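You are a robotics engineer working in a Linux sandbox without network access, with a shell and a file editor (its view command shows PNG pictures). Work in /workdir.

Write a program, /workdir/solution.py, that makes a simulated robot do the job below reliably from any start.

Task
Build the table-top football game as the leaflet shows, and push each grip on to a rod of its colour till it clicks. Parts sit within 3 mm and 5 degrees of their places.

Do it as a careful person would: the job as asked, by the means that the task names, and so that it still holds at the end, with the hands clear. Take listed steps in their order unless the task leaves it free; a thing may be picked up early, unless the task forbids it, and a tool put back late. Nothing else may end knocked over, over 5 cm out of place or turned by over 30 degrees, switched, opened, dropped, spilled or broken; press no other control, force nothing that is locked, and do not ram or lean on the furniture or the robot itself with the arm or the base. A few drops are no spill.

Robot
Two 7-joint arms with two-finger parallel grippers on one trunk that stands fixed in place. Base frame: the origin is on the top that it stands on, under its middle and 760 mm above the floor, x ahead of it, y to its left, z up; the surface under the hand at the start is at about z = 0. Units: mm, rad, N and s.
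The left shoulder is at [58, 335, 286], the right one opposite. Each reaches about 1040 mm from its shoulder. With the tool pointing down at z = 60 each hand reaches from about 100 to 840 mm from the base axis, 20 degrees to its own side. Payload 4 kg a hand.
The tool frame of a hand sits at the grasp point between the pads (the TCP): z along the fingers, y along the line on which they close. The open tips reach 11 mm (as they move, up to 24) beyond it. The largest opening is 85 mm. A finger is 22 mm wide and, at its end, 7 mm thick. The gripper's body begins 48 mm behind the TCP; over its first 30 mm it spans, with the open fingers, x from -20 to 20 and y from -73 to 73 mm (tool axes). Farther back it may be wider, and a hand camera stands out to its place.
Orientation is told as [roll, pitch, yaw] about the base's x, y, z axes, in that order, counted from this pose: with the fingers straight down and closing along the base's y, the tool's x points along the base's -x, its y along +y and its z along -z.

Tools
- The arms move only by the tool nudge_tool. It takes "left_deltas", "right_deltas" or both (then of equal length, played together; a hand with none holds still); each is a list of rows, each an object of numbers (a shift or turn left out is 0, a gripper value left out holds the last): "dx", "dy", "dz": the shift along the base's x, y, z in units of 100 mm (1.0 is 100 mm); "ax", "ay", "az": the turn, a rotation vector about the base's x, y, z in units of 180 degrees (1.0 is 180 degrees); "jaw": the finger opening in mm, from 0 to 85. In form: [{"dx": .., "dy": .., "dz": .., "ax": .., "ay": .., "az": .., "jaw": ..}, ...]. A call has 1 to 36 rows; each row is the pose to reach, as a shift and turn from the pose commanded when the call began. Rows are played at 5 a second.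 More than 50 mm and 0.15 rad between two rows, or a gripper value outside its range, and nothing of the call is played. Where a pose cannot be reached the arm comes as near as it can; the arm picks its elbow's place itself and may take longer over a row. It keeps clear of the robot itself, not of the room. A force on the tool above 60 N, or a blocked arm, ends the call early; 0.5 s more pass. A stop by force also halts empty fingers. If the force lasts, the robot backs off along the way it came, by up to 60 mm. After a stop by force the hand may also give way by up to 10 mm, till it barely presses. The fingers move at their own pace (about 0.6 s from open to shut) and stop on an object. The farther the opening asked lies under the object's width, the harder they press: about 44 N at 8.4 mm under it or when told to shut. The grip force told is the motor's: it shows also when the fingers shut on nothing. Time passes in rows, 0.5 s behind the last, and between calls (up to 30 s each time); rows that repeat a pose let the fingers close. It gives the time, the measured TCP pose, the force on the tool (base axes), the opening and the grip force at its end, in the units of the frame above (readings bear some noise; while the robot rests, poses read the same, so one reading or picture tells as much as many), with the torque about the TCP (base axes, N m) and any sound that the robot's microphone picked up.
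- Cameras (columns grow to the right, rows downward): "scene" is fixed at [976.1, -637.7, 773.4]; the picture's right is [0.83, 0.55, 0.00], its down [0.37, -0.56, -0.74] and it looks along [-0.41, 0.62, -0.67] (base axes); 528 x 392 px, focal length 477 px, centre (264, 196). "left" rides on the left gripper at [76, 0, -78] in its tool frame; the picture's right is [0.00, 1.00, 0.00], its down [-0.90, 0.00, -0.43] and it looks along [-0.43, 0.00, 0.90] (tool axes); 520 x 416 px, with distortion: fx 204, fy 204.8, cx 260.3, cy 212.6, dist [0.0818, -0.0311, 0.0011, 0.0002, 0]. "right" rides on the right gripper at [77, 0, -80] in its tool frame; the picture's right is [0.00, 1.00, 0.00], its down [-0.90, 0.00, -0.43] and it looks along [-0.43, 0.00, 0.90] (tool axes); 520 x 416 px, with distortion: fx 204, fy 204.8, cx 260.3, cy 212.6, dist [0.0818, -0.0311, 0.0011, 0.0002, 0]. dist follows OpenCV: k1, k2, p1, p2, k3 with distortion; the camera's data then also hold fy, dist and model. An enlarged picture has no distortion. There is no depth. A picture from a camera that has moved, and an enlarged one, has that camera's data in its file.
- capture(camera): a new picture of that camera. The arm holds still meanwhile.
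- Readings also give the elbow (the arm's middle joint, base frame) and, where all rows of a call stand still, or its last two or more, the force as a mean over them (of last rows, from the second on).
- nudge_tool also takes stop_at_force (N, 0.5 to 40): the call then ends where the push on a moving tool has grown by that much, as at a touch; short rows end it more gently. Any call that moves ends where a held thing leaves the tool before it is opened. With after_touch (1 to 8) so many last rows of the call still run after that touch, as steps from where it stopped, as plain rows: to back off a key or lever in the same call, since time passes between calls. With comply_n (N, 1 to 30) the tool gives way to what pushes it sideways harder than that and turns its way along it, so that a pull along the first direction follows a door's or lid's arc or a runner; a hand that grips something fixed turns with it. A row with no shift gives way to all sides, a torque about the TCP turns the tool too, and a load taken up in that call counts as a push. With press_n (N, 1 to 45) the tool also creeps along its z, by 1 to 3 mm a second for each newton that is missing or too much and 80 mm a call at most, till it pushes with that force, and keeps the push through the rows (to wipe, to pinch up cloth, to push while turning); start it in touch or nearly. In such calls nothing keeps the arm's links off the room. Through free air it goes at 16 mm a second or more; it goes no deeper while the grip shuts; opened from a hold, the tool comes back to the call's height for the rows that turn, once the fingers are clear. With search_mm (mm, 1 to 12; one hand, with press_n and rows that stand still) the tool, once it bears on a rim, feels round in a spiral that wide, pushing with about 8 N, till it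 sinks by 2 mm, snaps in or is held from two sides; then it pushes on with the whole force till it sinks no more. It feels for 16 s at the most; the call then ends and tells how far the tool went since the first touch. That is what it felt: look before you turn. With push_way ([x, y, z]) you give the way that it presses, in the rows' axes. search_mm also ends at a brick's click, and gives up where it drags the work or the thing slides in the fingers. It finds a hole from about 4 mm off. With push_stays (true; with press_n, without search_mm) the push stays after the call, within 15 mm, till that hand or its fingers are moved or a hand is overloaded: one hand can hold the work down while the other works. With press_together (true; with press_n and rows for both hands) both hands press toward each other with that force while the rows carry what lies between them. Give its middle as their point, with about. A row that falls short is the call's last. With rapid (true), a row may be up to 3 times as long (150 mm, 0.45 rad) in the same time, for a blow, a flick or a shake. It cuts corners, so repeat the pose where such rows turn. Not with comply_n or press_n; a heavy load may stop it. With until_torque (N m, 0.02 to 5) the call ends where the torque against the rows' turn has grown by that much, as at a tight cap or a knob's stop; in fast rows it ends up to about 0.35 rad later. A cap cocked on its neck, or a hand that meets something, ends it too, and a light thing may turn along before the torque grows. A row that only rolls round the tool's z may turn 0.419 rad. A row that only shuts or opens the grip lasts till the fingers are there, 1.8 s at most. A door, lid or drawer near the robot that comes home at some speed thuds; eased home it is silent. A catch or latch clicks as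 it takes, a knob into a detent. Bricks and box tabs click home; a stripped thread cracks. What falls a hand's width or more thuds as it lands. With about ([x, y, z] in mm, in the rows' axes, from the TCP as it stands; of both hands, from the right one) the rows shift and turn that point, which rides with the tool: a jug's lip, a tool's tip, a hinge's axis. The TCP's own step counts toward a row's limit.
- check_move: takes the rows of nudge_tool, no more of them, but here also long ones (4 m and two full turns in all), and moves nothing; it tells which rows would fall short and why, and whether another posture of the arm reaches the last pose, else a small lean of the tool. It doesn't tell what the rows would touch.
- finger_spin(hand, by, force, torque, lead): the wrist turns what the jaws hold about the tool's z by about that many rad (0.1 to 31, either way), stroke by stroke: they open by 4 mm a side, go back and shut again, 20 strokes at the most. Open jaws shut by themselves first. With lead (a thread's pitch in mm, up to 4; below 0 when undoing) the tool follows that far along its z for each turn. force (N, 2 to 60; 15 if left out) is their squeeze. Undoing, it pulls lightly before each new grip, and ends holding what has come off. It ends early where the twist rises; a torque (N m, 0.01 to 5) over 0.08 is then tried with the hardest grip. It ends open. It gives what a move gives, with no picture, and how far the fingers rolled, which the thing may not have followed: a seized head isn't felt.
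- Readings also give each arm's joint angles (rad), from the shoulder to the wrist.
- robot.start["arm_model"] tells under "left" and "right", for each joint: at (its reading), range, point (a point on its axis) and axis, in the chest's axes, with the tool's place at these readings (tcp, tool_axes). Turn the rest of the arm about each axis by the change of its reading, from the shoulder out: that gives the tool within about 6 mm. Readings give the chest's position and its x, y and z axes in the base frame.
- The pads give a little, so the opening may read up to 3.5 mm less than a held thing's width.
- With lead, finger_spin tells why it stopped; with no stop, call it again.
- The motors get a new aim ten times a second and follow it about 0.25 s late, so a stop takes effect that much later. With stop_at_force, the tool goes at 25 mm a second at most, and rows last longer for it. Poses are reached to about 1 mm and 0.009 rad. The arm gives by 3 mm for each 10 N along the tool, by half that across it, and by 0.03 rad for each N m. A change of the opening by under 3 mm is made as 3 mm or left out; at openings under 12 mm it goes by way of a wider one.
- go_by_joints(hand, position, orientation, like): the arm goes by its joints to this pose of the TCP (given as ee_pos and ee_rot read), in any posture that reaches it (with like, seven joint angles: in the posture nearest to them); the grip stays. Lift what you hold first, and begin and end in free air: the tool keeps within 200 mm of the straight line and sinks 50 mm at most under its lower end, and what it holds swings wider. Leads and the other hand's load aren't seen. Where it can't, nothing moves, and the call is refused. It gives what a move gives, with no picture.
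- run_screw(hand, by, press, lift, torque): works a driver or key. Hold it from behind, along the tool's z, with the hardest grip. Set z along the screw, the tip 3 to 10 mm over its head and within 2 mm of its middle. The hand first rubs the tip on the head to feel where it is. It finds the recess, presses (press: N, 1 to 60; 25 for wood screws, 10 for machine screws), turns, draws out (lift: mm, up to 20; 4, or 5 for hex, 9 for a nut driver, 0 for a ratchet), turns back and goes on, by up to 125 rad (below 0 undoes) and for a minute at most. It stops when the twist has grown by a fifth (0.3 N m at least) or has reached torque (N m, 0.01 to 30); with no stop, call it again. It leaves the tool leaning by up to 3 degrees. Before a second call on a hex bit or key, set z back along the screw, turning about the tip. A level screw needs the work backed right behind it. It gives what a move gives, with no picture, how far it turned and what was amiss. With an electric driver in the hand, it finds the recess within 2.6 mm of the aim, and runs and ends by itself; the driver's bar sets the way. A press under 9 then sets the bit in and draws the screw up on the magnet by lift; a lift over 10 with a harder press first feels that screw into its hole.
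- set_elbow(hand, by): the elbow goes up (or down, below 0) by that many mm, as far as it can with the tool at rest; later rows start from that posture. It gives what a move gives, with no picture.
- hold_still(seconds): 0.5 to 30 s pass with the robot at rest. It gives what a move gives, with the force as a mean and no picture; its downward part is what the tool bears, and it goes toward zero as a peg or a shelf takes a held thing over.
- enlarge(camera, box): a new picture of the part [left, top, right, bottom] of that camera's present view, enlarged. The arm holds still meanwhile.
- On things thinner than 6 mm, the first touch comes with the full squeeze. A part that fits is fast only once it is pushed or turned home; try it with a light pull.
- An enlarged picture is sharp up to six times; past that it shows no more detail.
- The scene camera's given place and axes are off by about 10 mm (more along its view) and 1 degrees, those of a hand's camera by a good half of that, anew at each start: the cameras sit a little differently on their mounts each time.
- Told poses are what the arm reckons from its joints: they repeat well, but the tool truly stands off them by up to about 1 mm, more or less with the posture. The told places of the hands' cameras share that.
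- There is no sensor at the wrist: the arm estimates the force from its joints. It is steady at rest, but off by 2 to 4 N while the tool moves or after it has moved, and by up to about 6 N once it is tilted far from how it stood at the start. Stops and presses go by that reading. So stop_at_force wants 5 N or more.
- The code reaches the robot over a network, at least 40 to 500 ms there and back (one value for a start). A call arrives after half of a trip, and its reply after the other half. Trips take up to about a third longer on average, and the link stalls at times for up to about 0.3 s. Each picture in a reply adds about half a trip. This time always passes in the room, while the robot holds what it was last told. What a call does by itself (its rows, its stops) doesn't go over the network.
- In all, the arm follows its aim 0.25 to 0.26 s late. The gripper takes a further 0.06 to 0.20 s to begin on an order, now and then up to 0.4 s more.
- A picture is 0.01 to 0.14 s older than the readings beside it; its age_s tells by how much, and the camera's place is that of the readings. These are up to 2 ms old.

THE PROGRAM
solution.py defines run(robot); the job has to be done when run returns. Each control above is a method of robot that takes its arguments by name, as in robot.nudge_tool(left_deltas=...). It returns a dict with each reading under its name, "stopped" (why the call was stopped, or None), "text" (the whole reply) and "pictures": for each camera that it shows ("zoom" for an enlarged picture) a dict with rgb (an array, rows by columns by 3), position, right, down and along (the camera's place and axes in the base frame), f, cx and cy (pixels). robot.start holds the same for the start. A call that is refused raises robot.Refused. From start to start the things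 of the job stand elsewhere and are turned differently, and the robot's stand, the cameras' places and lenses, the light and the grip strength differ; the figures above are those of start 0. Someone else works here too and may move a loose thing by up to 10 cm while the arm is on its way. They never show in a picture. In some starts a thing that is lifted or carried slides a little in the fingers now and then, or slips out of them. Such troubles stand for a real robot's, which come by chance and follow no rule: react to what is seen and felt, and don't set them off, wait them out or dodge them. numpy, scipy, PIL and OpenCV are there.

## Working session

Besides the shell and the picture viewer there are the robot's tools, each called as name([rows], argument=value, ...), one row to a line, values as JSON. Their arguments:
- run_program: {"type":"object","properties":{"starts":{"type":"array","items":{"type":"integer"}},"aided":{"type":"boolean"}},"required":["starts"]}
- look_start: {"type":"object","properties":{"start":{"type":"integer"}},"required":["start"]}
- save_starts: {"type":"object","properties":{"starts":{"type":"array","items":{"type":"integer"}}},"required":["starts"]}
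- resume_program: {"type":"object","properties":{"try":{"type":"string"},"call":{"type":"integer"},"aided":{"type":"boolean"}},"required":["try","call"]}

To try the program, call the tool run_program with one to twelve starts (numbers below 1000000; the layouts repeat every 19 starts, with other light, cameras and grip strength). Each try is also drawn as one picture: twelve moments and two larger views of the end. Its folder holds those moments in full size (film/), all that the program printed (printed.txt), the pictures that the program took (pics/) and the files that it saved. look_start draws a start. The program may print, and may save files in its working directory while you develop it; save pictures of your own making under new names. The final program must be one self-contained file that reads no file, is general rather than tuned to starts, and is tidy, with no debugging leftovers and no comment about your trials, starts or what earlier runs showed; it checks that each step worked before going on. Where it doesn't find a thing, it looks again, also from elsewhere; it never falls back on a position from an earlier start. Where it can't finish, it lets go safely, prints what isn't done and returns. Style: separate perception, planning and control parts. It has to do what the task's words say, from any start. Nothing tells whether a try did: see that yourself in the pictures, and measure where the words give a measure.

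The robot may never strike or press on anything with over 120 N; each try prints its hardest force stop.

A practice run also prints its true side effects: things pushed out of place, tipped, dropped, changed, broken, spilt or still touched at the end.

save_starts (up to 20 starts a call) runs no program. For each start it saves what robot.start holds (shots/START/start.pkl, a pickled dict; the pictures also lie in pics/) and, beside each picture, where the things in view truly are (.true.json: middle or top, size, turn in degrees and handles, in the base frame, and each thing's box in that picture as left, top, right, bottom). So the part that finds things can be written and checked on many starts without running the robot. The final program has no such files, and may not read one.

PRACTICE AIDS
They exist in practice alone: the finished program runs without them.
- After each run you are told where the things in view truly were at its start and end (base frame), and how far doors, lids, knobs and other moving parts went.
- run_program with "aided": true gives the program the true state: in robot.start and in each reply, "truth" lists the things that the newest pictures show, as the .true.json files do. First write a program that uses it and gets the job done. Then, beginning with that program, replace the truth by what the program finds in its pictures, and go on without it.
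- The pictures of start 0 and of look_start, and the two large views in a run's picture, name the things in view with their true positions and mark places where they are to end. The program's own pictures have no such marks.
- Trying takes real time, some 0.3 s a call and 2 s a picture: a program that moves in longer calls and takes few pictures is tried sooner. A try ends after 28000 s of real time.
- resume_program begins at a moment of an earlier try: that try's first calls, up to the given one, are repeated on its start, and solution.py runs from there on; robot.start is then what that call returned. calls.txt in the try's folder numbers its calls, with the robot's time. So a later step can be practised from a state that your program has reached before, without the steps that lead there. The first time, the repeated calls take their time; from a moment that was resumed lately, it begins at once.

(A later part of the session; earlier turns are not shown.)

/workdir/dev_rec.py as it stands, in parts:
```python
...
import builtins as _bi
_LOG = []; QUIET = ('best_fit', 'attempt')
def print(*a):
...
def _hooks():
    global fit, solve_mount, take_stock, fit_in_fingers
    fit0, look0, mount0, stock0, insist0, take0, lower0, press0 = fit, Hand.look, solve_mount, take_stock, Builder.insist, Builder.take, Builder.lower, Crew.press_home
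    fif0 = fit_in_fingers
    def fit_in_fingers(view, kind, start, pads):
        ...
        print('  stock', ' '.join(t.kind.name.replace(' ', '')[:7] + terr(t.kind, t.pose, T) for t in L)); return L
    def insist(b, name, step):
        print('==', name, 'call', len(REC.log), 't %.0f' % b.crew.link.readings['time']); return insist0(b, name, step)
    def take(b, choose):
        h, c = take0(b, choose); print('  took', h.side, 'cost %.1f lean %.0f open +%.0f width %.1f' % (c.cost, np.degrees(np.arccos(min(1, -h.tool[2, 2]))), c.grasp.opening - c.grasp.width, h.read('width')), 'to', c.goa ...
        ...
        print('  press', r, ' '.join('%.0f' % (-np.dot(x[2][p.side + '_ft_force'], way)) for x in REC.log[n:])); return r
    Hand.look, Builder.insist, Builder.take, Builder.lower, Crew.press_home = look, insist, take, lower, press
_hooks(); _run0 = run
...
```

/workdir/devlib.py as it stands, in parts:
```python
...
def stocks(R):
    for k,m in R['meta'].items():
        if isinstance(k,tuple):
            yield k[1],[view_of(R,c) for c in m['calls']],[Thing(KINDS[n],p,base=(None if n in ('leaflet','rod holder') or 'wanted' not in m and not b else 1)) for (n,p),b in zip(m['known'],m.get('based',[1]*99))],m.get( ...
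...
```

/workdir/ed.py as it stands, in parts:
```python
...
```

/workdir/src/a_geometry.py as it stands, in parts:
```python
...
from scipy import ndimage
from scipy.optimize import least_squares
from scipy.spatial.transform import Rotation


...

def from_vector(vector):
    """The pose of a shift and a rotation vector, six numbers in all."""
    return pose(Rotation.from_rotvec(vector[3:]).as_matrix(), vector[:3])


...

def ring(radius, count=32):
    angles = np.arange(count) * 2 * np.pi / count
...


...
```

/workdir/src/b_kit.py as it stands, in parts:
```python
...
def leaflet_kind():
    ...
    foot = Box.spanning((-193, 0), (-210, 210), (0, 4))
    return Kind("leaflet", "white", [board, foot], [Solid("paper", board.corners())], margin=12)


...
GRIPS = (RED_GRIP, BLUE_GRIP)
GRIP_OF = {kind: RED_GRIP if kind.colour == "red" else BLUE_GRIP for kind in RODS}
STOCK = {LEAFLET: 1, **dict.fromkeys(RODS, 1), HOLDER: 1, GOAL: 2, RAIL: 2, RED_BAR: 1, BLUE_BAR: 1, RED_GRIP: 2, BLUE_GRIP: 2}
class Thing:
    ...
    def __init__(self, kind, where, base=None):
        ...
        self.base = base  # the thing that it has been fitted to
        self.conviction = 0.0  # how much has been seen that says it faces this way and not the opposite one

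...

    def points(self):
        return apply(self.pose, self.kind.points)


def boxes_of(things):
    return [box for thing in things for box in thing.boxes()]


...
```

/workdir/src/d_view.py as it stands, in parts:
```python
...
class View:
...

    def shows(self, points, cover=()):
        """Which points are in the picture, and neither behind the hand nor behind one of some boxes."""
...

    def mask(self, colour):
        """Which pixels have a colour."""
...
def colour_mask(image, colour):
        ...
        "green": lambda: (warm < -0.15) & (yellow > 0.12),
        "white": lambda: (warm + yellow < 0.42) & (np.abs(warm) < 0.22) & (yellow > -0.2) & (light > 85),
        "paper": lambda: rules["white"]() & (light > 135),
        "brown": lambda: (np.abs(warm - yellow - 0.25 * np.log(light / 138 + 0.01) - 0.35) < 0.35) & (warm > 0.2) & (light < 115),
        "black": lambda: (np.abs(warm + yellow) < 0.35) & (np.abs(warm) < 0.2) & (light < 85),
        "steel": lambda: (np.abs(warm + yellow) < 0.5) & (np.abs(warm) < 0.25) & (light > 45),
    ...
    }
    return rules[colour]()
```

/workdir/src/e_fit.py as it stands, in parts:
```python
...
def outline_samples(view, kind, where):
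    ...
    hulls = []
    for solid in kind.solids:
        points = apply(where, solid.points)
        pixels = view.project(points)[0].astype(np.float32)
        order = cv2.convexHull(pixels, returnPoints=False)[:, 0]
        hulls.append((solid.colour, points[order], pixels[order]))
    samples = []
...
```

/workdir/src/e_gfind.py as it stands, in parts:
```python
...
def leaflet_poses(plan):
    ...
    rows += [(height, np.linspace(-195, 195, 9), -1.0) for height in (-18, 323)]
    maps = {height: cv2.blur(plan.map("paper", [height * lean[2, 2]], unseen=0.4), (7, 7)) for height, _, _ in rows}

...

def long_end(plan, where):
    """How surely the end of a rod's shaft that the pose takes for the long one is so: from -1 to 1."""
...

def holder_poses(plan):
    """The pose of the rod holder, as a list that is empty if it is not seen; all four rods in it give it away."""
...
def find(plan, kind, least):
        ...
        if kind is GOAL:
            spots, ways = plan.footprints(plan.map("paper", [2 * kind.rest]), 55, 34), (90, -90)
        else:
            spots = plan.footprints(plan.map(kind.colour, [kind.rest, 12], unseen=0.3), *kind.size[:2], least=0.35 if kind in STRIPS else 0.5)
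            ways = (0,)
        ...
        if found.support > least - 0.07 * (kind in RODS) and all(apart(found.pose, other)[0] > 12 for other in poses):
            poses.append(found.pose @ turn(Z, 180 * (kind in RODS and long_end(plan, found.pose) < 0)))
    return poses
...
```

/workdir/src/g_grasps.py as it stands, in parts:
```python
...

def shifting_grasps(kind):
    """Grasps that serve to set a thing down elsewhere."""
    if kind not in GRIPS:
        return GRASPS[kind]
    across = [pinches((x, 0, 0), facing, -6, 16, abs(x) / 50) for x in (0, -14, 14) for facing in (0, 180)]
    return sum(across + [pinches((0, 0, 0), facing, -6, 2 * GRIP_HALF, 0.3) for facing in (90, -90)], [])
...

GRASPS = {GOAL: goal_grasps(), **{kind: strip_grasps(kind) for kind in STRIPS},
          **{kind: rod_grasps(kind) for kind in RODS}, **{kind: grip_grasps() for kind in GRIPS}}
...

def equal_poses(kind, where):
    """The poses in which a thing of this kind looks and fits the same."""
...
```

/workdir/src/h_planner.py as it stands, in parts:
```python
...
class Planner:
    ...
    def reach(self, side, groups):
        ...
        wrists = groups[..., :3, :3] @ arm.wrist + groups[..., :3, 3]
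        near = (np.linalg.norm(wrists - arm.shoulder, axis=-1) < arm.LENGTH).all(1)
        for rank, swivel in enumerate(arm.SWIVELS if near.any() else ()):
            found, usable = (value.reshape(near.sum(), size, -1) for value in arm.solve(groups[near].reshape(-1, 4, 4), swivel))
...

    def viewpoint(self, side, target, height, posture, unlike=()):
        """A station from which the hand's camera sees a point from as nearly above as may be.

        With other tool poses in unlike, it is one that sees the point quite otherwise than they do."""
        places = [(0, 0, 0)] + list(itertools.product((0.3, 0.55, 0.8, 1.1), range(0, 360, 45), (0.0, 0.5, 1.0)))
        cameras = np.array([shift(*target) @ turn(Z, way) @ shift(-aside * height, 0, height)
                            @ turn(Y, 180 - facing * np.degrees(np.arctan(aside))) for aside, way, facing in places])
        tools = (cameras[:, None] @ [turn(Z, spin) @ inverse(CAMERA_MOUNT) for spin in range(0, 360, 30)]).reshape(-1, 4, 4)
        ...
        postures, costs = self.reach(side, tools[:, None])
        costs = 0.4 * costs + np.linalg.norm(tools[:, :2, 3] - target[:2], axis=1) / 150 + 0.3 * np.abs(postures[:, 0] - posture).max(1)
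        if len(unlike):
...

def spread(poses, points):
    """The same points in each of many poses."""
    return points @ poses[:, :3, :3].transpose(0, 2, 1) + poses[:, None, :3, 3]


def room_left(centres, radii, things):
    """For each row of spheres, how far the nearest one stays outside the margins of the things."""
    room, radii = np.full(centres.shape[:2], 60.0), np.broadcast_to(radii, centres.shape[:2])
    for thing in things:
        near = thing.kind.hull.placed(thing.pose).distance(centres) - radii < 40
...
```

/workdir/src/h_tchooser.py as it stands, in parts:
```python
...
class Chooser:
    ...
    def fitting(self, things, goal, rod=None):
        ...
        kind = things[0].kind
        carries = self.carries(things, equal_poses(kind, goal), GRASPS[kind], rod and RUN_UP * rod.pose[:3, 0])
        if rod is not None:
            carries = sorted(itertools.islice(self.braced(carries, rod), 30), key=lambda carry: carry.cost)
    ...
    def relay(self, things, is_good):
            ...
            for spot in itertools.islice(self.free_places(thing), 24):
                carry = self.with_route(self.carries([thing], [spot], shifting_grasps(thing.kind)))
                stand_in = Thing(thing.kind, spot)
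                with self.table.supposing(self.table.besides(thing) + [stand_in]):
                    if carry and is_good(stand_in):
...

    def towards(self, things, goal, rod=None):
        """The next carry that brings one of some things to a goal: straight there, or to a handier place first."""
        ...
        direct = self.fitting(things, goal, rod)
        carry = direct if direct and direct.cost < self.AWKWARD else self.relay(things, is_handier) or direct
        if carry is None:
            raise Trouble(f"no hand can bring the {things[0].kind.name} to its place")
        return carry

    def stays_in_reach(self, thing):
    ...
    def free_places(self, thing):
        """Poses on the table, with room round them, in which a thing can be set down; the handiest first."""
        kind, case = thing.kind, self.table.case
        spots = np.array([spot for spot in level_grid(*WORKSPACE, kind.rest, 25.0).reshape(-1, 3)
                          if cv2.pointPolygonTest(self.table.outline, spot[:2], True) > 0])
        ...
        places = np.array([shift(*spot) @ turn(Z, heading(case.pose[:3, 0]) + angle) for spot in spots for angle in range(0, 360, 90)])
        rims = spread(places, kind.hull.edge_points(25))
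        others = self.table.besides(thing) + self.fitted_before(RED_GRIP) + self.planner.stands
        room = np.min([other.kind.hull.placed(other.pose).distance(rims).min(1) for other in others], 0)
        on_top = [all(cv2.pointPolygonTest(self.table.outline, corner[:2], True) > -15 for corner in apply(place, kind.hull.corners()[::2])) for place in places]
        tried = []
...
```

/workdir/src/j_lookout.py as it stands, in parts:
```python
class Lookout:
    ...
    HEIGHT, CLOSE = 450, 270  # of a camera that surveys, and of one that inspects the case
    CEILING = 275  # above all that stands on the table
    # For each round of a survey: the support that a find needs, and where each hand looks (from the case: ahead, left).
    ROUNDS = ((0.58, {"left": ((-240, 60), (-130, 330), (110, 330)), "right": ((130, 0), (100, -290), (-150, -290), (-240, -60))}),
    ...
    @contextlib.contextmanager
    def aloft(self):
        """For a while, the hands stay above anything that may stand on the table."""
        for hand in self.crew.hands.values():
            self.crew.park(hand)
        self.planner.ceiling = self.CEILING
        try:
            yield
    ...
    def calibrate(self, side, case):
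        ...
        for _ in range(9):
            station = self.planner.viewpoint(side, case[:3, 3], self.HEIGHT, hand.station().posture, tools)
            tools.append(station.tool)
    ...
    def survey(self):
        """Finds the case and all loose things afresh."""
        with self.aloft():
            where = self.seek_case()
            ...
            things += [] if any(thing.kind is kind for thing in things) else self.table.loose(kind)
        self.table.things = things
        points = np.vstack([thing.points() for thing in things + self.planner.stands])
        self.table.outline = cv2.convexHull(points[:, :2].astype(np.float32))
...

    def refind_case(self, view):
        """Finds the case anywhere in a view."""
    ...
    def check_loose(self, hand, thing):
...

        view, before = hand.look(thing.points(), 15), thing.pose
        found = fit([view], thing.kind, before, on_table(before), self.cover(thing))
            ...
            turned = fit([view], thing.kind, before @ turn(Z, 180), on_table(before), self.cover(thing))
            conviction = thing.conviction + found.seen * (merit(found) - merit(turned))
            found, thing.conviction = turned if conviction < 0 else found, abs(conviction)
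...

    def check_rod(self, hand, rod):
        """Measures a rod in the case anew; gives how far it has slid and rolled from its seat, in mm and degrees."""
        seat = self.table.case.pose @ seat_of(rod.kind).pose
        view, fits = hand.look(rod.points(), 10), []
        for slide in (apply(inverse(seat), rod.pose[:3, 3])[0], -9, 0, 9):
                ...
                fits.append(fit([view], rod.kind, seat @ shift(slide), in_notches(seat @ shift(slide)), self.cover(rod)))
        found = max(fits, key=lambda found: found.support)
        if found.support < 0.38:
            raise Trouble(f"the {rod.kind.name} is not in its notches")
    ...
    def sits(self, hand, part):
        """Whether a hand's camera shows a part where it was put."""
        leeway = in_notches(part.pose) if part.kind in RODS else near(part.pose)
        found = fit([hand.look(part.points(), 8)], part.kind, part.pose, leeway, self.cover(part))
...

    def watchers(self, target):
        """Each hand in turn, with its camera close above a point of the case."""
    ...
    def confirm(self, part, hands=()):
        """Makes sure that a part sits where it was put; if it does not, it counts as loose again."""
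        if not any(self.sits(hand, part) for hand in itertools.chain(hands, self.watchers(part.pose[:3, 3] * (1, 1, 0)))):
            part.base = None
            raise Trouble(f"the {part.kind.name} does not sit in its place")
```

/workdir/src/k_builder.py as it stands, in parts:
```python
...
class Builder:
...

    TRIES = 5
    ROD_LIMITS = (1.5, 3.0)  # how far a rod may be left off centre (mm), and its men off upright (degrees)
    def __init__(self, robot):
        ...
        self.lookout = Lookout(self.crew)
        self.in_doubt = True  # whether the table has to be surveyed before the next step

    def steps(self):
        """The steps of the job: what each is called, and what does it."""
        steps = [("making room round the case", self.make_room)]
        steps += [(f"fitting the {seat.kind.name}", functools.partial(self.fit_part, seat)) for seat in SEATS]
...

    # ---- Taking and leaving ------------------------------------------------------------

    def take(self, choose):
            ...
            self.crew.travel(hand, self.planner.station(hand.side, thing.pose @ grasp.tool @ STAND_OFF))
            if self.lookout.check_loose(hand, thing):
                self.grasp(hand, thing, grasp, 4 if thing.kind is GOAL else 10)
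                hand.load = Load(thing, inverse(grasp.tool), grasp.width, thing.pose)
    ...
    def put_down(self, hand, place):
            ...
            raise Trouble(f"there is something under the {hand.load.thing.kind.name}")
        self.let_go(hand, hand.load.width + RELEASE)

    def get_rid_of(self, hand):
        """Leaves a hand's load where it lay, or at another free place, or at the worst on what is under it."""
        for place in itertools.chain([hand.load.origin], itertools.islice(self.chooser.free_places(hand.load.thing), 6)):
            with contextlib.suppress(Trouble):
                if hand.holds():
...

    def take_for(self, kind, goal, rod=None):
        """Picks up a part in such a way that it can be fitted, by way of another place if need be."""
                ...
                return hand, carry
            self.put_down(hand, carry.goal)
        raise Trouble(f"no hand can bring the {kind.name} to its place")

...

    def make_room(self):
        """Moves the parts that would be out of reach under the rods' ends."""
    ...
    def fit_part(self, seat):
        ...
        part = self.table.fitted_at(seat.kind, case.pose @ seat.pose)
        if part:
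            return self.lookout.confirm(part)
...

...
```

View /workdir/v/a.png

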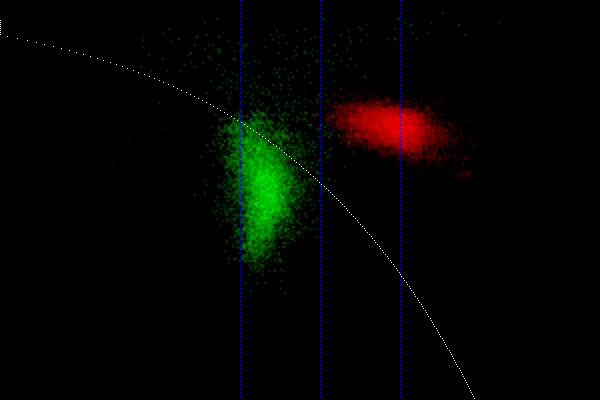

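```bash
cd /workdir && rm -rf bak/src_d && cp -r src bak/src_d && cat > /tmp/e3.py <<'EOF'
exec(open('/workdir/ed.py').read())
# ---- colours
sub('d_view','''(yellow > -0.2) & (light > 85),
        "paper": lambda: rules["white"]() & (light > 135),
''','''(yellow > -0.2) & (light > 40),
        "lit white": lambda: rules["white"]() & (light > 135),
''')
sub('d_view','''        "black": lambda''','''        "lit brown": lambda: rules["brown"]() & (warm - yellow > -0.09) & (light > 40),
        "black": lambda''')
sub('d_view','''    return rules[colour]()
''','''    return rules[colour]()


def lit(colour):
    """The name of a colour as it looks in full light, where nothing else is like it."""
    return "lit " + colour if colour in ("white", "brown") else colour
''')
sub('b_kit','Solid("paper"','Solid("lit white"')
sub('e_gfind','cv2.blur(plan.map("paper"','cv2.blur(plan.map("lit white"')
sub('e_gfind','plan.footprints(plan.map("paper"','plan.footprints(plan.map("lit white"')
sub('e_gfind','plan.map(kind.colour, [kind.rest, 12], unseen=0.3)','plan.map(lit(kind.colour), [10, 13], unseen=0.3)')
sub('e_fit','''    for solid in kind.solids:
        points = apply(where, solid.points)
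''','''    for solid in kind.solids:
        if solid.colour == "hole" and unit(view.eye - where[:3, 3]) @ where[:3, 2] < 0.15:
            continue
        points = apply(where, solid.points)
''')
# ---- kit
sub('b_kit','''        self.conviction = 0.0''','''        self.sure = True  # false from when a hand goes for it till it has been left as was meant
        self.conviction = 0.0''')
sub('b_kit','''    def points(self):
        return apply(self.pose, self.kind.points)
''','''    def points(self):
        return apply(self.pose, self.kind.points)

    def is_astray(self):
        """Whether it is a loose part that does not lie as such parts are laid out."""
        return self.kind in PARTS and self.base is None and (self.pose[2, 2] < 0.999 or abs(self.pose[2, 3] - self.kind.rest) > 3)
''')
sub('b_kit','''GRIP_OF = {''','''PARTS = (GOAL,) + RODS + STRIPS + GRIPS
GRIP_OF = {''')
sub('a_geom','from scipy.optimize import least_squares\n','from scipy.optimize import least_squares\nfrom scipy.spatial import cKDTree\n')
sub('a_geom','''def from_vector(vector):
    """The pose of a shift and a rotation vector, six numbers in all."""
    return pose(Rotation.from_rotvec(vector[3:]).as_matrix(), vector[:3])
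''','''def spread(poses, points):
    """The same points in each of many poses."""
    return points @ poses[:, :3, :3].transpose(0, 2, 1) + poses[:, None, :3, 3]


def from_vector(vector):
    """The pose of a shift and a rotation vector, six numbers in all."""
    return pose(Rotation.from_rotvec(vector[3:]).as_matrix(), vector[:3])
''')
cut('h_planner','def spread(poses','def room_left','')
open('/workdir/src/e_hstray.py','w').write('''# ---- Finding a part that has fallen, however it lies -------------------------------------

def patches(thing, colour):
    """Convex solids that take in what a known thing shows of a colour."""
    if thing.kind is CASE and colour in ("red", "blue"):
        return [apply(thing.pose @ turn(Z, 180 * (colour == "red")), corners((107, 140), (-34, 34), [FLOOR_Z]))]
    return [box.corners() for box in thing.boxes()] if thing.kind is LEAFLET or thing.kind.colour == colour else []


def carve(views, colour, known, points):
    """Those points that have a colour in nearly all views that show them, where no known thing accounts for it."""
    solids, cover = [solid for thing in known for solid in patches(thing, colour)], boxes_of(known)
    layers = [view.mask(lit(colour)) & ~view.hidden & ~view.cover(solids, 2.5) for view in views]
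    points = points[sum(view.sample(layer, points).astype(int) for view, layer in zip(views, layers)) >= 2]
    for box in cover:
        points = points[box.distance(points) > 2.5]
    shown = [view.shows(points, cover) for view in views]
    ayes = sum(seen & view.sample(layer, points) for view, layer, seen in zip(views, layers, shown))
    noes = sum(seen & ~view.sample(view.mask(colour), points) for view, seen in zip(views, shown))
    return points[ayes >= 2 + 3 * noes]


def stray_spots(views, kind, known, area):
    """Places in or near an area where something unknown has a kind's colour, the likeliest first."""
    low, high = area.min(0) - 100, area.max(0) + 100
    cloud = carve(views, kind.colour, known, lattice((*low, 5), (*high, 110), (4, 4, 6)))
    spots, reach = [], kind.size.max() / 2 + 10
    while len(cloud) > 8 and len(spots) < 3:
        tree = cKDTree(cloud)
        densest = cloud[tree.query_ball_point(cloud, 14, return_length=True).argmax()]
        members = tree.query_ball_point(densest, 2 * reach if kind in STRIPS else min(reach, 100))
        spots.append(cloud[members].mean(0))
        cloud = np.delete(cloud, members, 0)
    return spots


def stray_guesses(kind, cloud):
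    """Poses in which a thing fills a cloud of points well without sticking out of it, the best first."""
    random = np.random.default_rng(0)
    solids = [solid.points for solid in kind.solids if solid.colour == kind.colour]
    body = np.vstack([random.dirichlet(np.full(len(points), 1.5 / len(points)), 60 // len(solids)) @ points for points in solids[:1 if kind is GOAL else None] * (5 if kind is GOAL else 1)])
    tree, sample = cKDTree(cloud), cloud[random.choice(len(cloud), 60)]

    def misfits(poses):
        outside = tree.query(spread(poses, body), distance_upper_bound=15)[0]
        unfilled = np.min([box.distance(spread(np.linalg.inv(poses), sample)) for box in kind.boxes], 0)
        return outside.clip(0, 15).mean(1) + 0.5 * unfilled.clip(0, 15).mean(1)

    rotations = Rotation.random(6000, random_state=0).as_matrix()
    poses = np.array([pose(rotation, cloud.mean(0) - rotation @ body.mean(0)) for rotation in rotations])
    poses = poses[np.argsort(misfits(poses))[:48]]
    for size in 0.8 ** np.arange(12):
        steps = random.normal(size=(30, 6)) * size * np.r_[kind.size[0] / 15 + 3, 6, 6, 0.4, [12 / kind.size[0]] * 2]
        trials = poses[:, None] @ np.array([np.eye(4)] + [from_vector(step) for step in steps])
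        poses = trials[np.arange(len(poses)), misfits(trials.reshape(-1, 4, 4)).reshape(len(poses), -1).argmin(1)]
    guesses = []
    for where in poses[np.argsort(misfits(poses))]:
        for guess in [where @ flip for flip in FLIPS] if kind is GOAL else [face_up(kind, where)]:
            if all(max(np.divide(apart(guess, other), (6, 18))) > 1 for other in guesses):
                guesses.append(guess)
    return guesses[:24 if kind is GOAL else 8]


def face_up(kind, where):
    """Of the poses in which a thing looks the same, the one in which it is most nearly upright."""
    if kind in STRIPS + GRIPS and where[0, 0] < 0:
        where = where @ turn(Z, 180)
    if kind in GRIPS:
        return where @ turn(X, np.degrees(np.arctan2(-where[2, 1], where[2, 2])))
    return where @ turn(X, 180) if kind in STRIPS and where[2, 2] < 0 else where


def long_end(views, where, cover):
    """How surely the end of a rod's shaft that the pose takes for the long one is so: from -1 to 1."""
    def steel_share(points):
        shown = np.array([view.shows(points, cover) for view in views])
        steel = np.array([view.sample(view.mask("steel"), points) for view in views])
        return ((shown & steel).sum() + 0.5) / (shown.sum() + 1)

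    tip = corners(np.arange(111, 121.0), [0], [0])
    return steel_share(apply(where, tip)) - steel_share(apply(where, -tip))


def find_stray(views, kind, known, spot):
    """The best fit of a part that lies in any attitude near a spot; None if nothing is there."""
    reach = 0.7 * kind.size.max() + 30
    cloud = carve(views, kind.colour, known, lattice((*(spot[:2] - reach), 3), (*(spot[:2] + reach), 150), np.full(3, 3.0)))
    if len(cloud) < 20:
        return None
    cover = boxes_of(known)

    def refined(guess, reaches):
        return fit(views, kind, guess, anywhere(guess), cover, reaches)

    fits = sorted((refined(guess, (6, 3, 1.5)) for guess in stray_guesses(kind, cloud)), key=lambda found: -found.support)
    guesses = [face_up(kind, found.pose) for found in fits[:3]]
    if kind in RODS:
        guesses = [guess @ turn(Z, 180 * (long_end(views, guess, cover) < 0)) for guess in guesses]
    return max((refined(guess, (3, 1.5, 0.8, 0.6)) for guess in guesses), key=lambda found: found.support)


''')
sub('a_geom','''def ring(radius''','''def lattice(low, high, steps):
    """The points of a regular grid."""
    return np.stack(np.meshgrid(*map(np.arange, low, high, steps)), -1).reshape(-1, 3).astype(float)


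def ring(radius''')
sub('e_hstray','''def patches(''','''FLIPS = [np.eye(4)] + [turn(axis, 180) for axis in (X, Y, Z)]


def patches(''')
cut('d_view','    def shows(self','    def mask(self','''    def sample(self, layer, points):
        """For points, the values of a true-or-false layer of this picture; false at its rim and beyond."""
        pixels = np.clip(self.project(points)[0].round(), 0, np.array(layer.shape[::-1]) - 1).astype(int)
        return np.pad(layer[4:-4, 4:-4], 4)[pixels[:, 1], pixels[:, 0]]

    def shows(self, points, cover=()):
        """Which points are in the picture, and neither behind the hand nor behind one of some boxes."""
        return self.sample(~self.hidden, points) & ~blocked(self.eye, points, cover)

''')
cut('e_gfind','def long_end(','def holder_poses','')
sub('e_gfind','long_end(plan, found.pose) < 0','long_end(plan.views, found.pose, plan.cover) < 0')
# ---- grasps
sub('g_grasps','''def shifting_grasps(kind):
    """Grasps that serve to set a thing down elsewhere."""
    if kind not in GRIPS:
        return GRASPS[kind]
''','''def shifting_grasps(kind):
    """Grasps that serve to set a thing down elsewhere."""
    if kind not in GRIPS:
        return (ALL_ROUND if kind in RODS else GRASPS)[kind]
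''')
sub('g_grasps','''GRASPS = {GOAL''','''def all_round_grasps(kind):
    """Grasps from all sides, for a thing in any attitude."""
    def about(frame, width, leans, depths, cost=0.0):
        """Across a frame's y axis, with the fingertips so far beyond its origin."""
        return [Grasp(frame @ turn(Y, lean) @ turn(Z, facing) @ TOOL_DOWN @ shift(z=depth - tip_reach(width)), width, width + SPARES[0],
                      cost + (max(depths) - depth) / 12) for lean in leans for facing in (0, 180) for depth in depths]

    if kind is GOAL:
        fans = [about(shift(-8, 0, z), 64, range(0, 360, 15), (8, 2), abs(z) / 30) for z in (-9, 0, 9)]
        fans += [about(shift(0, 19 * side, 12) @ turn(Z, 90), 33.8, np.arange(0, 121, 15) * side, (9,), 0.4) for side in (-1, 1)]
        fans += [about(shift(8, 19 * side, 0) @ turn(X, 90), 41, -90 * side + np.arange(-30, 91, 15) * side, (9,), 0.6) for side in (-1, 1)]
    elif kind in STRIPS:
        fans = [about(shift(x) @ turn(X, roll), 12 if roll % 180 else 16, (0, -20, 20), (4, 0.5), abs(x) / 150)
                for x in np.linspace(-0.4, 0.4, 7) * kind.size[0] for roll in range(0, 360, 90)]
    elif kind in RODS:
        places = list(np.convolve(kind.men, (0.5, 0.5), "valid")) + [ROD_TAIL + 4, ROD_TIP - 20]
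        fans = [about(shift(x) @ turn(X, roll), 6, (0, -15, 15), (8, 4), abs(x) / 80) for x in places for roll in range(0, 360, 15)]
    else:
        fans = [about(shift(x) @ turn(X, roll), 16, range(-60, 61, 20), (5,), abs(x) / 40) for x in (0, -13, 13) for roll in range(0, 360, 30)]
        fans += [about(turn(Z, 90), 2 * GRIP_HALF, range(-45, 46, 15), (5,), 0.3)]
    return [grasp for grasp in sum(fans, [])
            if min(box.distance(apply(grasp.tool, hand_spheres(round(grasp.width + 3))[0])).min() for box in kind.boxes) > 0]


def rests(kind):
    """The attitudes in which a thing may be left on the table, in groups from the best to the worst."""
    def rolled(*rolls):
        return [turn(X, roll) for roll in rolls]

    def on_top(attitude, clearance=0.0):
        return moved(attitude, (clearance - min(apply(attitude, solid.points)[:, 2].min() for solid in kind.solids)) * Z)

    if kind in STRIPS:  # one that is held by its broad faces is let go so tilted that it tips on to one of them
        return [[on_top(attitude) for attitude in rolled(0, 180)], [on_top(attitude, 7) for attitude in rolled(40, -40, 140, -140)]]
    if kind is GOAL:
        groups = [rolled(0), [turn(Y, 90), turn(Y, -90)], rolled(180, 90, -90)]
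    else:
        groups = [rolled(94, -94), rolled(60, -60, 30, -30, 0)] if kind in RODS else [rolled(*range(0, 360, 15))]
    return [[on_top(attitude) for attitude in group] for group in groups]


ALL_ROUND, RESTS = {kind: all_round_grasps(kind) for kind in PARTS}, {kind: rests(kind) for kind in PARTS}
GRASPS = {GOAL''')
# ---- planner
sub('h_planner','''        near = (np.linalg.norm(wrists - arm.shoulder, axis=-1) < arm.LENGTH).all(1)
''','''        near = (np.linalg.norm(wrists - arm.shoulder, axis=-1) < arm.LENGTH).all(1) & (groups[:, 0, 2, 2] < -0.34)
''')
sub('h_planner','''    def viewpoint(self, side, target, height, posture, unlike=()):
        """A station from which the hand's camera sees a point from as nearly above as may be.
''','''    def viewpoint(self, side, target, height, posture, aside=(0, 0), unlike=()):
        """A station from which the hand's camera sees a point from as nearly above as may be, or from so far aside.
''')
sub('h_planner','''@ shift(-aside * height, 0, height)
                            @ turn(Y, 180 - facing * np.degrees(np.arctan(aside))) for aside, way, facing in places])''','''@ shift(-slope * height, 0, height)
                            @ turn(Y, 180 - facing * np.degrees(np.arctan(slope))) for slope, way, facing in places])''')
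sub('h_planner','''        costs = 0.4 * costs + np.linalg.norm(tools[:, :2, 3] - target[:2], axis=1) / 150 + 0.3''','''        astray = np.linalg.norm((tools @ CAMERA_MOUNT if np.any(aside) else tools)[:, :2, 3] - target[:2] - aside, axis=1)
        costs = 0.4 * costs + astray / (70 if np.any(aside) else 150) + 0.3''')
sub('j_look','hand.station().posture, tools)','hand.station().posture, unlike=tools)')
# ---- chooser
sub('h_tch','''        carries = self.carries(things, equal_poses(kind, goal), GRASPS[kind], rod and RUN_UP * rod.pose[:3, 0])
''','''        if kind in RODS and things[0].is_astray():  # held by its shaft; once it is let go, its men swing down
            return self.with_route(self.carries(things, [goal @ turn(X, roll) for roll in range(-120, 121, 15)], ALL_ROUND[kind]))
        carries = self.carries(things, equal_poses(kind, goal), GRASPS[kind], rod and RUN_UP * rod.pose[:3, 0])
''')
cut('h_tch','''                carry = self.with_route(self.carries([thing], [spot], shifting''','''                with self.table.supposing(self.table.besides(thing) + [stand_in])''','''                places = [spot @ attitude for attitude in RESTS[thing.kind][0][:1 + (thing.kind in RODS)]]
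                carry = self.with_route(self.carries([thing], places, shifting_grasps(thing.kind)))
                stand_in = Thing(thing.kind, carry.goal if carry else spot)
''')
sub('h_tch','''    def towards(self''','''    def righting(self, thing):
        """A carry that lays a thing on the table, in as good an attitude as one move allows."""
        spots = list(itertools.islice(self.free_places(thing), 16))
        for attitudes in RESTS[thing.kind]:
            carry = self.with_route(self.carries([thing], [spot @ attitude for spot in spots for attitude in attitudes], ALL_ROUND[thing.kind]))
            if carry:
                return carry
        raise Trouble(f"no hand can get the {thing.kind.name} from where it lies")

    def towards(self''')
sub('h_tch','''        carry = direct if direct and direct.cost < self.AWKWARD else self.relay(things, is_handier) or direct
        if carry is None:
            raise Trouble(f"no hand can bring the {things[0].kind.name} to its place")
        return carry
''','''        if direct and (direct.cost < self.AWKWARD or direct.thing.kind in RODS):
            return direct
        return self.relay(things, is_handier) or direct or self.righting(things[0])
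''')
sub('h_tch','''"""Poses on the table, with room round them, in which a thing can be set down; the handiest first."""''','''"""Frames on the table top that have room for a thing, the handiest first."""''')
sub('h_tch','level_grid(*WORKSPACE, kind.rest, 25.0)','level_grid(*WORKSPACE, 0, 25.0)')
sub('h_tch','''        rims = spread(places, kind.hull.edge_points(25))
''','''        hull = kind.hull.placed(RESTS[kind][0][0])
        rims = spread(places, hull.edge_points(25))
''')
sub('h_tch','apply(place, kind.hull.corners()[::2])','apply(place, hull.corners())')
# ---- lookout
sub('j_look','''    def aloft(self):
        """For a while, the hands stay above anything that may stand on the table."""
        for hand in self.crew.hands.values():
            self.crew.park(hand)
        self.planner.ceiling = self.CEILING
''','''    def aloft(self, ceiling):
        """For a while, the hands stay above a height."""
        for hand in self.crew.hands.values():
            self.crew.park(hand)
        self.planner.ceiling = ceiling
''')
sub('j_look','''    CEILING = 275  # above all that stands on the table
''','''    ABOVE_ALL, ABOVE_PARTS = 275, 140  # heights that clear all that stands on the table, and all but the leaflet
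''')
sub('j_look','with self.aloft():','with self.aloft(self.ABOVE_ALL):')
cut('j_look','''        self.table.things = things
''','''    def refind_case''','''        known, self.table.things = self.table.things, things
        points = np.vstack([thing.points() for thing in things + self.planner.stands])
        self.table.outline = cv2.convexHull(points[:, :2].astype(np.float32)) if not known else self.table.outline
        if not self.table.loose(LEAFLET):
            raise Trouble("the leaflet is not to be seen")
        for thing in [thing for thing in things if known and thing.kind in PARTS and thing.kind not in RODS and thing.base is None]:
            if not any(old.sure and old.kind is thing.kind and apart(old.pose, thing.pose)[0] < 8 for old in known):
                self.inspect(thing)
        for kind in PARTS:
            self.seek_strays(kind, views)

    def seek_strays(self, kind, views):
        """Looks for the parts of a kind that the views of a survey have not shown in their usual attitude."""
        def is_missing():
            return len(self.table.loose(kind) + self.table.fitted(kind)) < STOCK[kind]

        for spot in stray_spots(views, kind, self.table.things + self.planner.stands, self.table.outline[:, 0]) if is_missing() else ():
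            thing = Thing(kind, shift(*spot))
            if is_missing() and self.inspect(thing):
                self.table.things.append(thing)

    def inspect(self, thing):
        """Measures from several sides how a part lies that is about where it is thought to be; tells whether it is there."""
        kind, spot, views = thing.kind, thing.pose[:3, 3], []
        with self.aloft(self.ABOVE_PARTS):
            for side in SIDES if spot[1] > 0 else SIDES[::-1]:
                for aside in np.vstack([(0, 0), ring(230, 5)]) if len(views) < 4 else ():
                    with contextlib.suppress(Trouble):
                        hand = self.crew.alone(side)
                        self.crew.travel(hand, self.planner.viewpoint(side, spot * (1, 1, 0), 320, hand.station().posture, aside))
                        views.append(hand.look(spot[None], 0.6 * kind.size.max() + 25))
        found = views and find_stray(views, kind, self.table.besides(thing) + self.planner.stands, spot)
        if not found or found.support < 0.5:
            return False
        thing.pose, thing.sure = face_up(kind, found.pose), True
        if max(np.divide(apart(thing.pose, levelled(thing.pose, kind.rest)), (2.5, 2.5))) < 1:
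            thing.pose = levelled(thing.pose, kind.rest)
        if is_seated(kind, inverse(self.table.case.pose) @ thing.pose):
            thing.base = self.table.case
        return True

''')
sub('g_grasps','''def equal_poses(''','''def is_seated(kind, local):
    """Whether a pose in the case's axes is that of a seat; a rod may have slid and rolled in its notches."""
    ends = corners((-0.5, 0.5), (-0.5, 0.5), [0]) * kind.size * (1, kind is GOAL, 0)
    limits = (15 if kind in RODS else 3, 3, 3)
    return any(np.all(np.abs(apply(inverse(place) @ local, ends) - ends) < limits) and (kind in RODS or local[2, 2] > 0.99)
               for seat in SEATS if seat.kind is kind for place in equal_poses(kind, seat.pose))


def equal_poses(''')
cut('j_look','''        view, before = hand.look(thing.points(), 15)''','''            conviction = ''','''        def best_from(start):
            fits = [fit([view], thing.kind, start, on_table(start), self.cover(thing), reaches) for reaches in ((5, 3, 1.5, 0.8, 0.6), (2, 1, 0.6))]
            return max(fits, key=lambda found: found.support)

        view, before = hand.look(thing.points(), 15), thing.pose
        found = best_from(before)
        if thing.kind in GRIPS + (GOAL,):
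            turned = best_from(before @ turn(Z, 180))
''')
cut('j_look','''        view, fits = hand.look(rod.points(), 10), []''','''        found = max(fits, key=lambda found: found.support)
        if found.support < 0.38''','''        view, fits, slid = hand.look(rod.points(), 10), [], apply(inverse(seat), rod.pose[:3, 3])[0]
        for roll, slide in itertools.product((0, 20, -20, 45, -45, 80, -80), (slid, -8, 8)):
            if all(found.support < 0.6 for found in fits):
                start = seat @ shift(slide) @ turn(X, roll)
                fits.append(fit([view], rod.kind, start, in_notches(start), self.cover(rod)))
''')
cut('j_look','''        leeway = in_notches(part.pose) if''','''    def watchers''','''        if part.kind in RODS:
            with contextlib.suppress(Trouble):
                self.check_rod(hand, part, 0.55)
                return is_seated(part.kind, inverse(self.table.case.pose) @ part.pose)
            return False
        found = fit([hand.look(part.points(), 8)], part.kind, part.pose, near(part.pose), self.cover(part))
        return found.support > 0.55 and apart(part.pose, found.pose)[0] < 2.5

''')
sub('j_look','def check_rod(self, hand, rod):','def check_rod(self, hand, rod, least=0.38):')
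sub('j_look','if found.support < 0.38:','if found.support < least:')
sub('j_look','''        if not any(self.sits(hand, part) for hand in itertools.chain(hands, self.watchers(part.pose[:3, 3] * (1, 1, 0)))):
''','''        part.sure = any(self.sits(hand, part) for hand in itertools.chain(hands, self.watchers(part.pose[:3, 3] * (1, 1, 0))))
        if not part.sure:
''')
# ---- builder
cut('k_build','''        steps = [("making room''','''    # ---- Taking and leaving''','''        def fitting(seats):
            return [(f"fitting the {seat.kind.name}", functools.partial(self.fit_part, seat)) for seat in seats]

        steps = [("gathering fallen parts", self.gather_strays), ("making room round the case", self.make_room)]
        steps += fitting(seat for seat in SEATS if seat.kind not in STRIPS) + [("checking the rods", self.check_rods)]
        steps += fitting(seat for seat in SEATS if seat.kind in STRIPS)
        steps += [(f"pushing a grip on to the {kind.name}", functools.partial(self.fit_grip, kind)) for kind in RODS]
        return steps + [("centring the rods", self.centre_rods)]

    def build(self):
        """Does the job, and gives the names of the steps that are not done.

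        After any trouble it surveys the table and goes through the steps again; those that still hold take no time."""
        steps, furthest, troubles = self.steps(), 0, 0
        while furthest < len(steps) and troubles < self.TRIES:
            name = "looking over the table"
            try:
                self.free_hands()
                self.lookout.survey()
                for done, (name, step) in enumerate(steps, 1):
                    step()
                    if done > furthest:
                        furthest, troubles = done, 0
            except Trouble as trouble:
                print(f"While {name}: {trouble}.")
                troubles += 1
        with contextlib.suppress(Trouble):
            self.free_hands()
            for hand in self.crew.hands.values():
                self.crew.park(hand)
        return [name for name, _ in steps[furthest:]]

''')
sub('k_build','''        self.in_doubt = True  # whether the table has to be surveyed before the next step
''','')
sub('k_build','TRIES = 5','TRIES = 7  # troubles in a row, with no step gained, after which it gives up')
sub('k_build','''            if self.lookout.check_loose(hand, thing):
''','''            thing.sure = False
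            if self.lookout.check_loose(hand, thing):
''')
sub('k_build','''        self.let_go(hand, hand.load.width + RELEASE)

    def get_rid_of''','''        hand.load.thing.sure = True
        self.let_go(hand, hand.load.width + RELEASE)

    def get_rid_of''')
sub('k_build','''        for place in itertools.chain([hand.load.origin], itertools.islice(self.chooser.free_places(hand.load.thing), 6)):
''','''        thing, origin = hand.load.thing, hand.load.origin
        attitude = max(sum(RESTS[thing.kind], []), key=lambda attitude: attitude[2, :3] @ origin[2, :3])
        for place in itertools.chain([origin], (spot @ attitude for spot in itertools.islice(self.chooser.free_places(thing), 6))):
''')
sub('k_build','''            self.put_down(hand, carry.goal)
        raise Trouble(f"no hand can bring''','''            self.set_aside(hand, carry)
        raise Trouble(f"no hand can bring''')
sub('k_build','''    def take_for(self''','''    def set_aside(self, hand, carry):
        """Ends a carry to a free place; a part that may tip over there is looked at afterwards."""
        self.put_down(hand, carry.goal)
        carry.thing.pose = face_up(carry.thing.kind, carry.goal) if carry.thing.kind in STRIPS else carry.goal
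        if carry.thing.is_astray() and not self.lookout.inspect(carry.thing):
            raise Trouble(f"the {carry.thing.kind.name} did not stay where it was put")

    def take_for(self''')
sub('k_build','''    def make_room(self):''','''    def gather_strays(self):
        """Lays the parts that have fallen on the table, the right way up; a rod goes straight to its place in its turn."""
        for _ in range(6):
            strays = [thing for thing in self.table.things if thing.is_astray() and thing.kind not in RODS]
            if not strays:
                return
            self.set_aside(*self.take(lambda: self.chooser.righting(strays[0])))
        raise Trouble("a part cannot be got the right way up")

    def make_room(self):''')
sub('k_build','''        if part:
            return self.lookout.confirm(part)
''','''        if part:
            return None if part.sure else self.lookout.confirm(part)
''')
sub('k_build','''    def fit_grip(self, kind):''','''    def check_rods(self):
        """Makes sure that no rod has been knocked out of its notches, before the rails shut them in."""
        if not self.table.fitted(RAIL):
            watcher = next(self.lookout.watchers(self.table.case.pose[:3, 3]))
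            for kind in RODS:
                self.lookout.confirm(self.table.fitted(kind)[0], [watcher])

    def fit_grip(self, kind):''')
sub('k_build','''            self.set_right(hand, rod, *errors[rod])
''','''            self.set_right(hand, rod, errors[rod][0], np.clip(errors[rod][1], -30, 30))
''')
# ---- dev
sub('dev_rec.py',"Builder.insist, Builder.take, Builder.lower, Crew.press_home\n    fif0","Builder.steps, Builder.take, Builder.lower, Crew.press_home\n    fs0, ss0 = find_stray, stray_spots\n    fif0")
cut('dev_rec.py',"    def insist(b","    def take(b","""    def insist(b):
        def wrap(name, step):
            def go():
                n = len(REC.log); _LOG.append('== %s call %d t %.0f' % (name, n, b.crew.link.readings['time'])); step()
                if len(REC.log) == n: _LOG.pop()
            return name, go
        return [wrap(*s) for s in insist0(b)]
    def find_stray(views, kind, known, spot):
        t0 = _time.process_time(); f = fs0(views, kind, known, spot); T = [t for v in views for t in REC.log[v.call - 1][2].get('truth', [])]
        REC.meta['stray', len(REC.log)] = dict(calls=[v.call for v in views], known=[(t.kind.name, t.pose) for t in known], kind=kind.name, spot=spot, pose=f and f.pose)
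        print('   [%d] stray' % len(REC.log), kind.name, 'views', len(views), f and 's%.2f at %s up %s' % (f.support, f.pose[:3, 3].round(), f.pose[2, :3]), 'true', sorted({(*t['centre'], t['tilt']) for t in T if t['name'] == kind.name}, key=lambda c: np.linalg.norm(c[:3] - spot))[:1], '%.0fs' % (_time.process_time() - t0)); return f
    def stray_spots(views, kind, known, area):
        S = ss0(views, kind, known, area); REC.meta['spots', len(REC.log), kind.name] = dict(calls=[v.call for v in views], known=[(t.kind.name, t.pose) for t in known], kind=kind.name, area=area)
        print('  %d spots' % len(REC.log), kind.name, [s.round() for s in S]); return S
""")
sub('dev_rec.py',"Hand.look, Builder.insist, Builder.take, Builder.lower, Crew.press_home = look","Hand.look, Builder.steps, Builder.take, Builder.lower, Crew.press_home = look")
sub('dev_rec.py',"take_stock, fit_in_fingers\n","take_stock, fit_in_fingers, find_stray, stray_spots\n")
sub('dev_rec.py',"('best_fit', 'attempt')","('best_fit', 'attempt', 'refined')")
sub('devlib.py',"if isinstance(k,tuple):","if isinstance(k,tuple) and k[0]=='stock':")
open('/workdir/dev_chaos.py','w').write('''

# ---- development only: lets parts go in mid-carry ----
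def _chaos():
    follow0, take0, state = Hand.follow, Builder.take, dict(armed=None, done=set(), rng=None)
    def take(b, choose):
        state['armed'] = None; h, c = take0(b, choose)
        if state['rng'] is None: state['rng'] = np.random.default_rng(CHAOS_SEED + int(abs(REC.start['left_ee_pos'][0]) * 10))
        key = (c.thing.kind.name, len(b.table.fitted(c.thing.kind))); group = key[0].split()[-1]
        if key not in state['done'] and c.goal[2, 3] > 30 and not c.thing.is_astray():
            state['done'].add(key)
            if state['rng'].random() < CHAOS[group]: state['armed'] = state['rng'].uniform(*CHAOS_AT)
        return h, c
    def follow(h, path, pace=Hand.FAST, jaw=None):
        if state['armed'] is None or h.load is None or len(path) < 5: return follow0(h, path, pace, jaw)
        n = max(int(len(path) * state['armed']), 2); state['armed'] = None; w = h.load.width
        follow0(h, path[:n], pace); h.play([moved(h.tool, (3 * k, 2 * k, 0)) for k in range(1, 4)], jaw=w + 12); h.set_fingers(w - 10)
        if h.holds(): h.set_fingers(w + 20); h.set_fingers(w - 10)
        raise Trouble('CHAOS drop at %s' % h.tool[:3, 3].round())
    Hand.follow, Builder.take = follow, take
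CHAOS, CHAOS_SEED, CHAOS_AT = dict(goal=0.7, rod=0.5, rail=0.5, bar=0.5, grip=0.3), 0, (0.35, 1.0)
_chaos()
''')
EOF
python3 /tmp/e3.py && cat replay.py t_plan.py | head -90; OMP_NUM_THREADS=1 python3 -c "
import time;t=time.time()
exec(open('devlib.py').read()); print(time.time()-t,{k.name:len(g) for k,g in ALL_ROUND.items()})
for g in ALL_ROUND[GOAL]:
    if g.width<60 and g.tool[:3,0]@np.array([1,2,3])>0: print(g.width,g.tool[:3,2],apply(g.tool,[0,0,tip_reach(g.width)]))
" | awk 'NR%3==1'
```

```text
"""replay(run, start, until) -> namespace with the Builder stopped before call until+1 (code of that run)"""
import glob,pickle,cv2,numpy as np,io,contextlib,sys
class Stop(BaseException): pass
class Fake:
    replaying=True
    class Refused(Exception): pass
    def __init__(s,R,until): s.R=R; s.start=R['start']; s.k=0; s.until=until
    def __getattr__(s,name):
        def call(**kw):
            if s.k>=min(s.until,len(s.R['log'])): raise Stop
            n,k0,r=s.R['log'][s.k]; s.k+=1
            if n!=name: print('DIVERGED at',s.k,n,name,file=sys.stderr); raise Stop
            if isinstance(r,str): raise s.Refused(r)
            r=dict(r)
            if 'pictures' in r: r['pictures']={k:{**p,'rgb':cv2.imdecode(np.frombuffer(p['rgb'],np.uint8),1)} for k,p in r['pictures'].items()}
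            return r
        return call
def plain(B,N):
    """state in a form that can be loaded under other code"""
    T=B.table; ix={id(t):i for i,t in enumerate(T.things)}
    return dict(things=[(t.kind.name,t.pose,ix.get(id(t.base))) for t in T.things],outline=T.outline,start=B.crew.link.robot.start,readings={k:v for k,v in B.crew.link.readings.items() if k!='pictures'},
      hands={s:dict(tool=h.tool,correction=h.correction,load=h.load and (ix.get(id(h.load.thing)),)+tuple(h.load[1:])) for s,h in B.crew.hands.items()})
if __name__=='__main__':
    n,s,until=map(int,sys.argv[1].split(':')); d=glob.glob(f'runs/{n:03d}_start{s}')[0]; R=pickle.load(open(d+'/rec.pkl','rb'))
    N={'__name__':'sol'}; exec(compile(open(d+'/solution.py').read(),'sol','exec'),N); F=Fake(R,until); N['REC']=N['Recorder'](F); B=N['Builder'](N['REC'])
    try:
        with contextlib.redirect_stdout(io.StringIO()): B.build()
    except Stop: pass
    pickle.dump(plain(B,N),open(f'v/state_{n}_{s}_{until}.pkl','wb')); print('saved at',F.k)
exec(open('devlib.py').read())
def layout(i):
    T={}
    for f in glob.glob(f'shots/{i}/pics/*.true.json'):
        for t in json.load(open(f))['things']: T[(t['name'],tuple(t['centre']))]=t
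    L=[Thing(*truth_pose(t)) for t in T.values() if truth_pose(t)[0]]
    rods=[t for t in L if t.kind in RODS]; C=[t for t in L if t.kind is CASE][0]
    if not any(t.kind is HOLDER for t in L): L.append(Thing(HOLDER,shift(*np.mean([r.pose[:2,3] for r in rods],0))@turn(Z,heading(rods[0].pose[:3,0]))))
    if not any(t.kind is LEAFLET for t in L):
        a=-45 if i in(12,13) else 0; L.append(Thing(LEAFLET,shift(*C.pose[:2,3])@turn(Z,a)@shift(-195 if i not in(5,13) else -225)))
    tb=Table(); tb.things=L; tb.case=C; tb.outline=cv2.convexHull(np.vstack([t.points()[:,:2] for t in L]+[[(0,-335),(0,335)]]).astype(np.float32)); return tb
def lean(T): return int(round(np.degrees(np.arccos(np.clip(-T[2,2],-1,1)))))
def setup(i):
    S=pickle.load(open(f'shots/{i}/start.pkl','rb')); T=layout(i); return Planner(S,T),T
if __name__=='__main__':
  for i in map(int,sys.argv[1:]):
    P,T=setup(i); Ch=Chooser(P); case=T.case; out=[]; t0=time.time()
    def do(c,base,tag=''):
        out.append(tag+f'{c.side[0]}{lean(c.thing.pose@c.grasp.tool)}'+(f'/{lean(c.goal@c.grasp.tool)}b{lean(base.pose@c.brace.tool)}' if c.brace else '')+(f'+{c.grasp.opening-c.grasp.width:.0f}' if c.grasp.opening-c.grasp.width<13 else '')+(f'!{c.cost:.1f}' if c.cost>2.5 else '')+(f'->{c.goal[:2,3].round()}' if tag else '')); c.thing.pose=c.goal; c.thing.base=base
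    for t in [t for k in STRIPS+GRIPS for t in T.loose(k)]:
        if not Ch.stays_in_reach(t):
            c=Ch.relay([t],Ch.stays_in_reach)
            if c: do(c,None,'EARLY '+t.kind.name+' ')
            else: out.append('[early %s]'%t.kind.name)
    def step(kind,goal,base,rod=None):
        for _ in range(3):
            try: c=Ch.towards(T.loose(kind),goal,rod)
            except Trouble: out.append(f'[{kind.name}]'); t=T.loose(kind)[0]; t.pose=goal; t.base=base; return
            if apart(c.goal,goal)[0]<1:
                ld=Load(c.thing,inverse(c.grasp.tool),c.grasp.width,c.thing.pose); ab=moved((shift(*(rod.pose[:3,0]*RUN_UP)) if rod else np.eye(4))@c.goal@c.grasp.tool,(0,0,hover_height(kind)))
                try: st=P.peek(c.side,ab,round(c.grasp.width),ld); out.append('<%.0f:%.0f>'%(apart(st.tool,ab)[0],P.sight_of_pitch(st.tool,round(c.grasp.width),ld)))
                except Trouble: out.append('<NOPEEK>')
                return do(c,base)
            do(c,None,'RELAY ')
    for seat in SEATS: step(seat.kind,case.pose@seat.pose,case)
    for k in RODS:
        rod=T.fitted(k)[0]; step(RED_GRIP if k.colour=='red' else BLUE_GRIP,rod.pose@GRIP_ON_ROD,rod,rod)
    print(i,' '.join(out),'%.0fs'%(time.time()-t0),flush=True)
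2.9040634632110596 {'goal': 360, 'red defence rod': 824, 'red attack rod': 1008, 'blue defence rod': 824, 'blue attack rod': 1008, 'side rail': 336, 'red end bar': 336, 'blue end bar': 336, 'red grip': 182, 'blue grip': 182}
33.8 [ 0.    0.5  -0.87] [  0.   -14.5    4.21]
33.8 [ 0.    0.97 -0.26] [  0.   -10.31   9.67]
33.8 [0.   0.87 0.5 ] [  0.   -11.21  16.5 ]
33.8 [-0.   -0.5  -0.87] [-0.   14.5   4.21]
33.8 [-0.   -0.97 -0.26] [-0.   10.31  9.67]
33.8 [-0.   -0.87  0.5 ] [-0.   11.21 16.5 ]
41 [-1.  0. -0.] [ -1. -19.  -0.]
41 [-0.71  0.71 -0.  ] [  1.64 -12.64  -0.  ]
41 [-0.  1. -0.] [  8. -10.  -0.]
41 [ 1.  0. -0.] [17. 19. -0.]
41 [ 0.71  0.71 -0.  ] [14.36 25.36 -0.  ]
41 [-0.  1. -0.] [ 8. 28. -0.]
```

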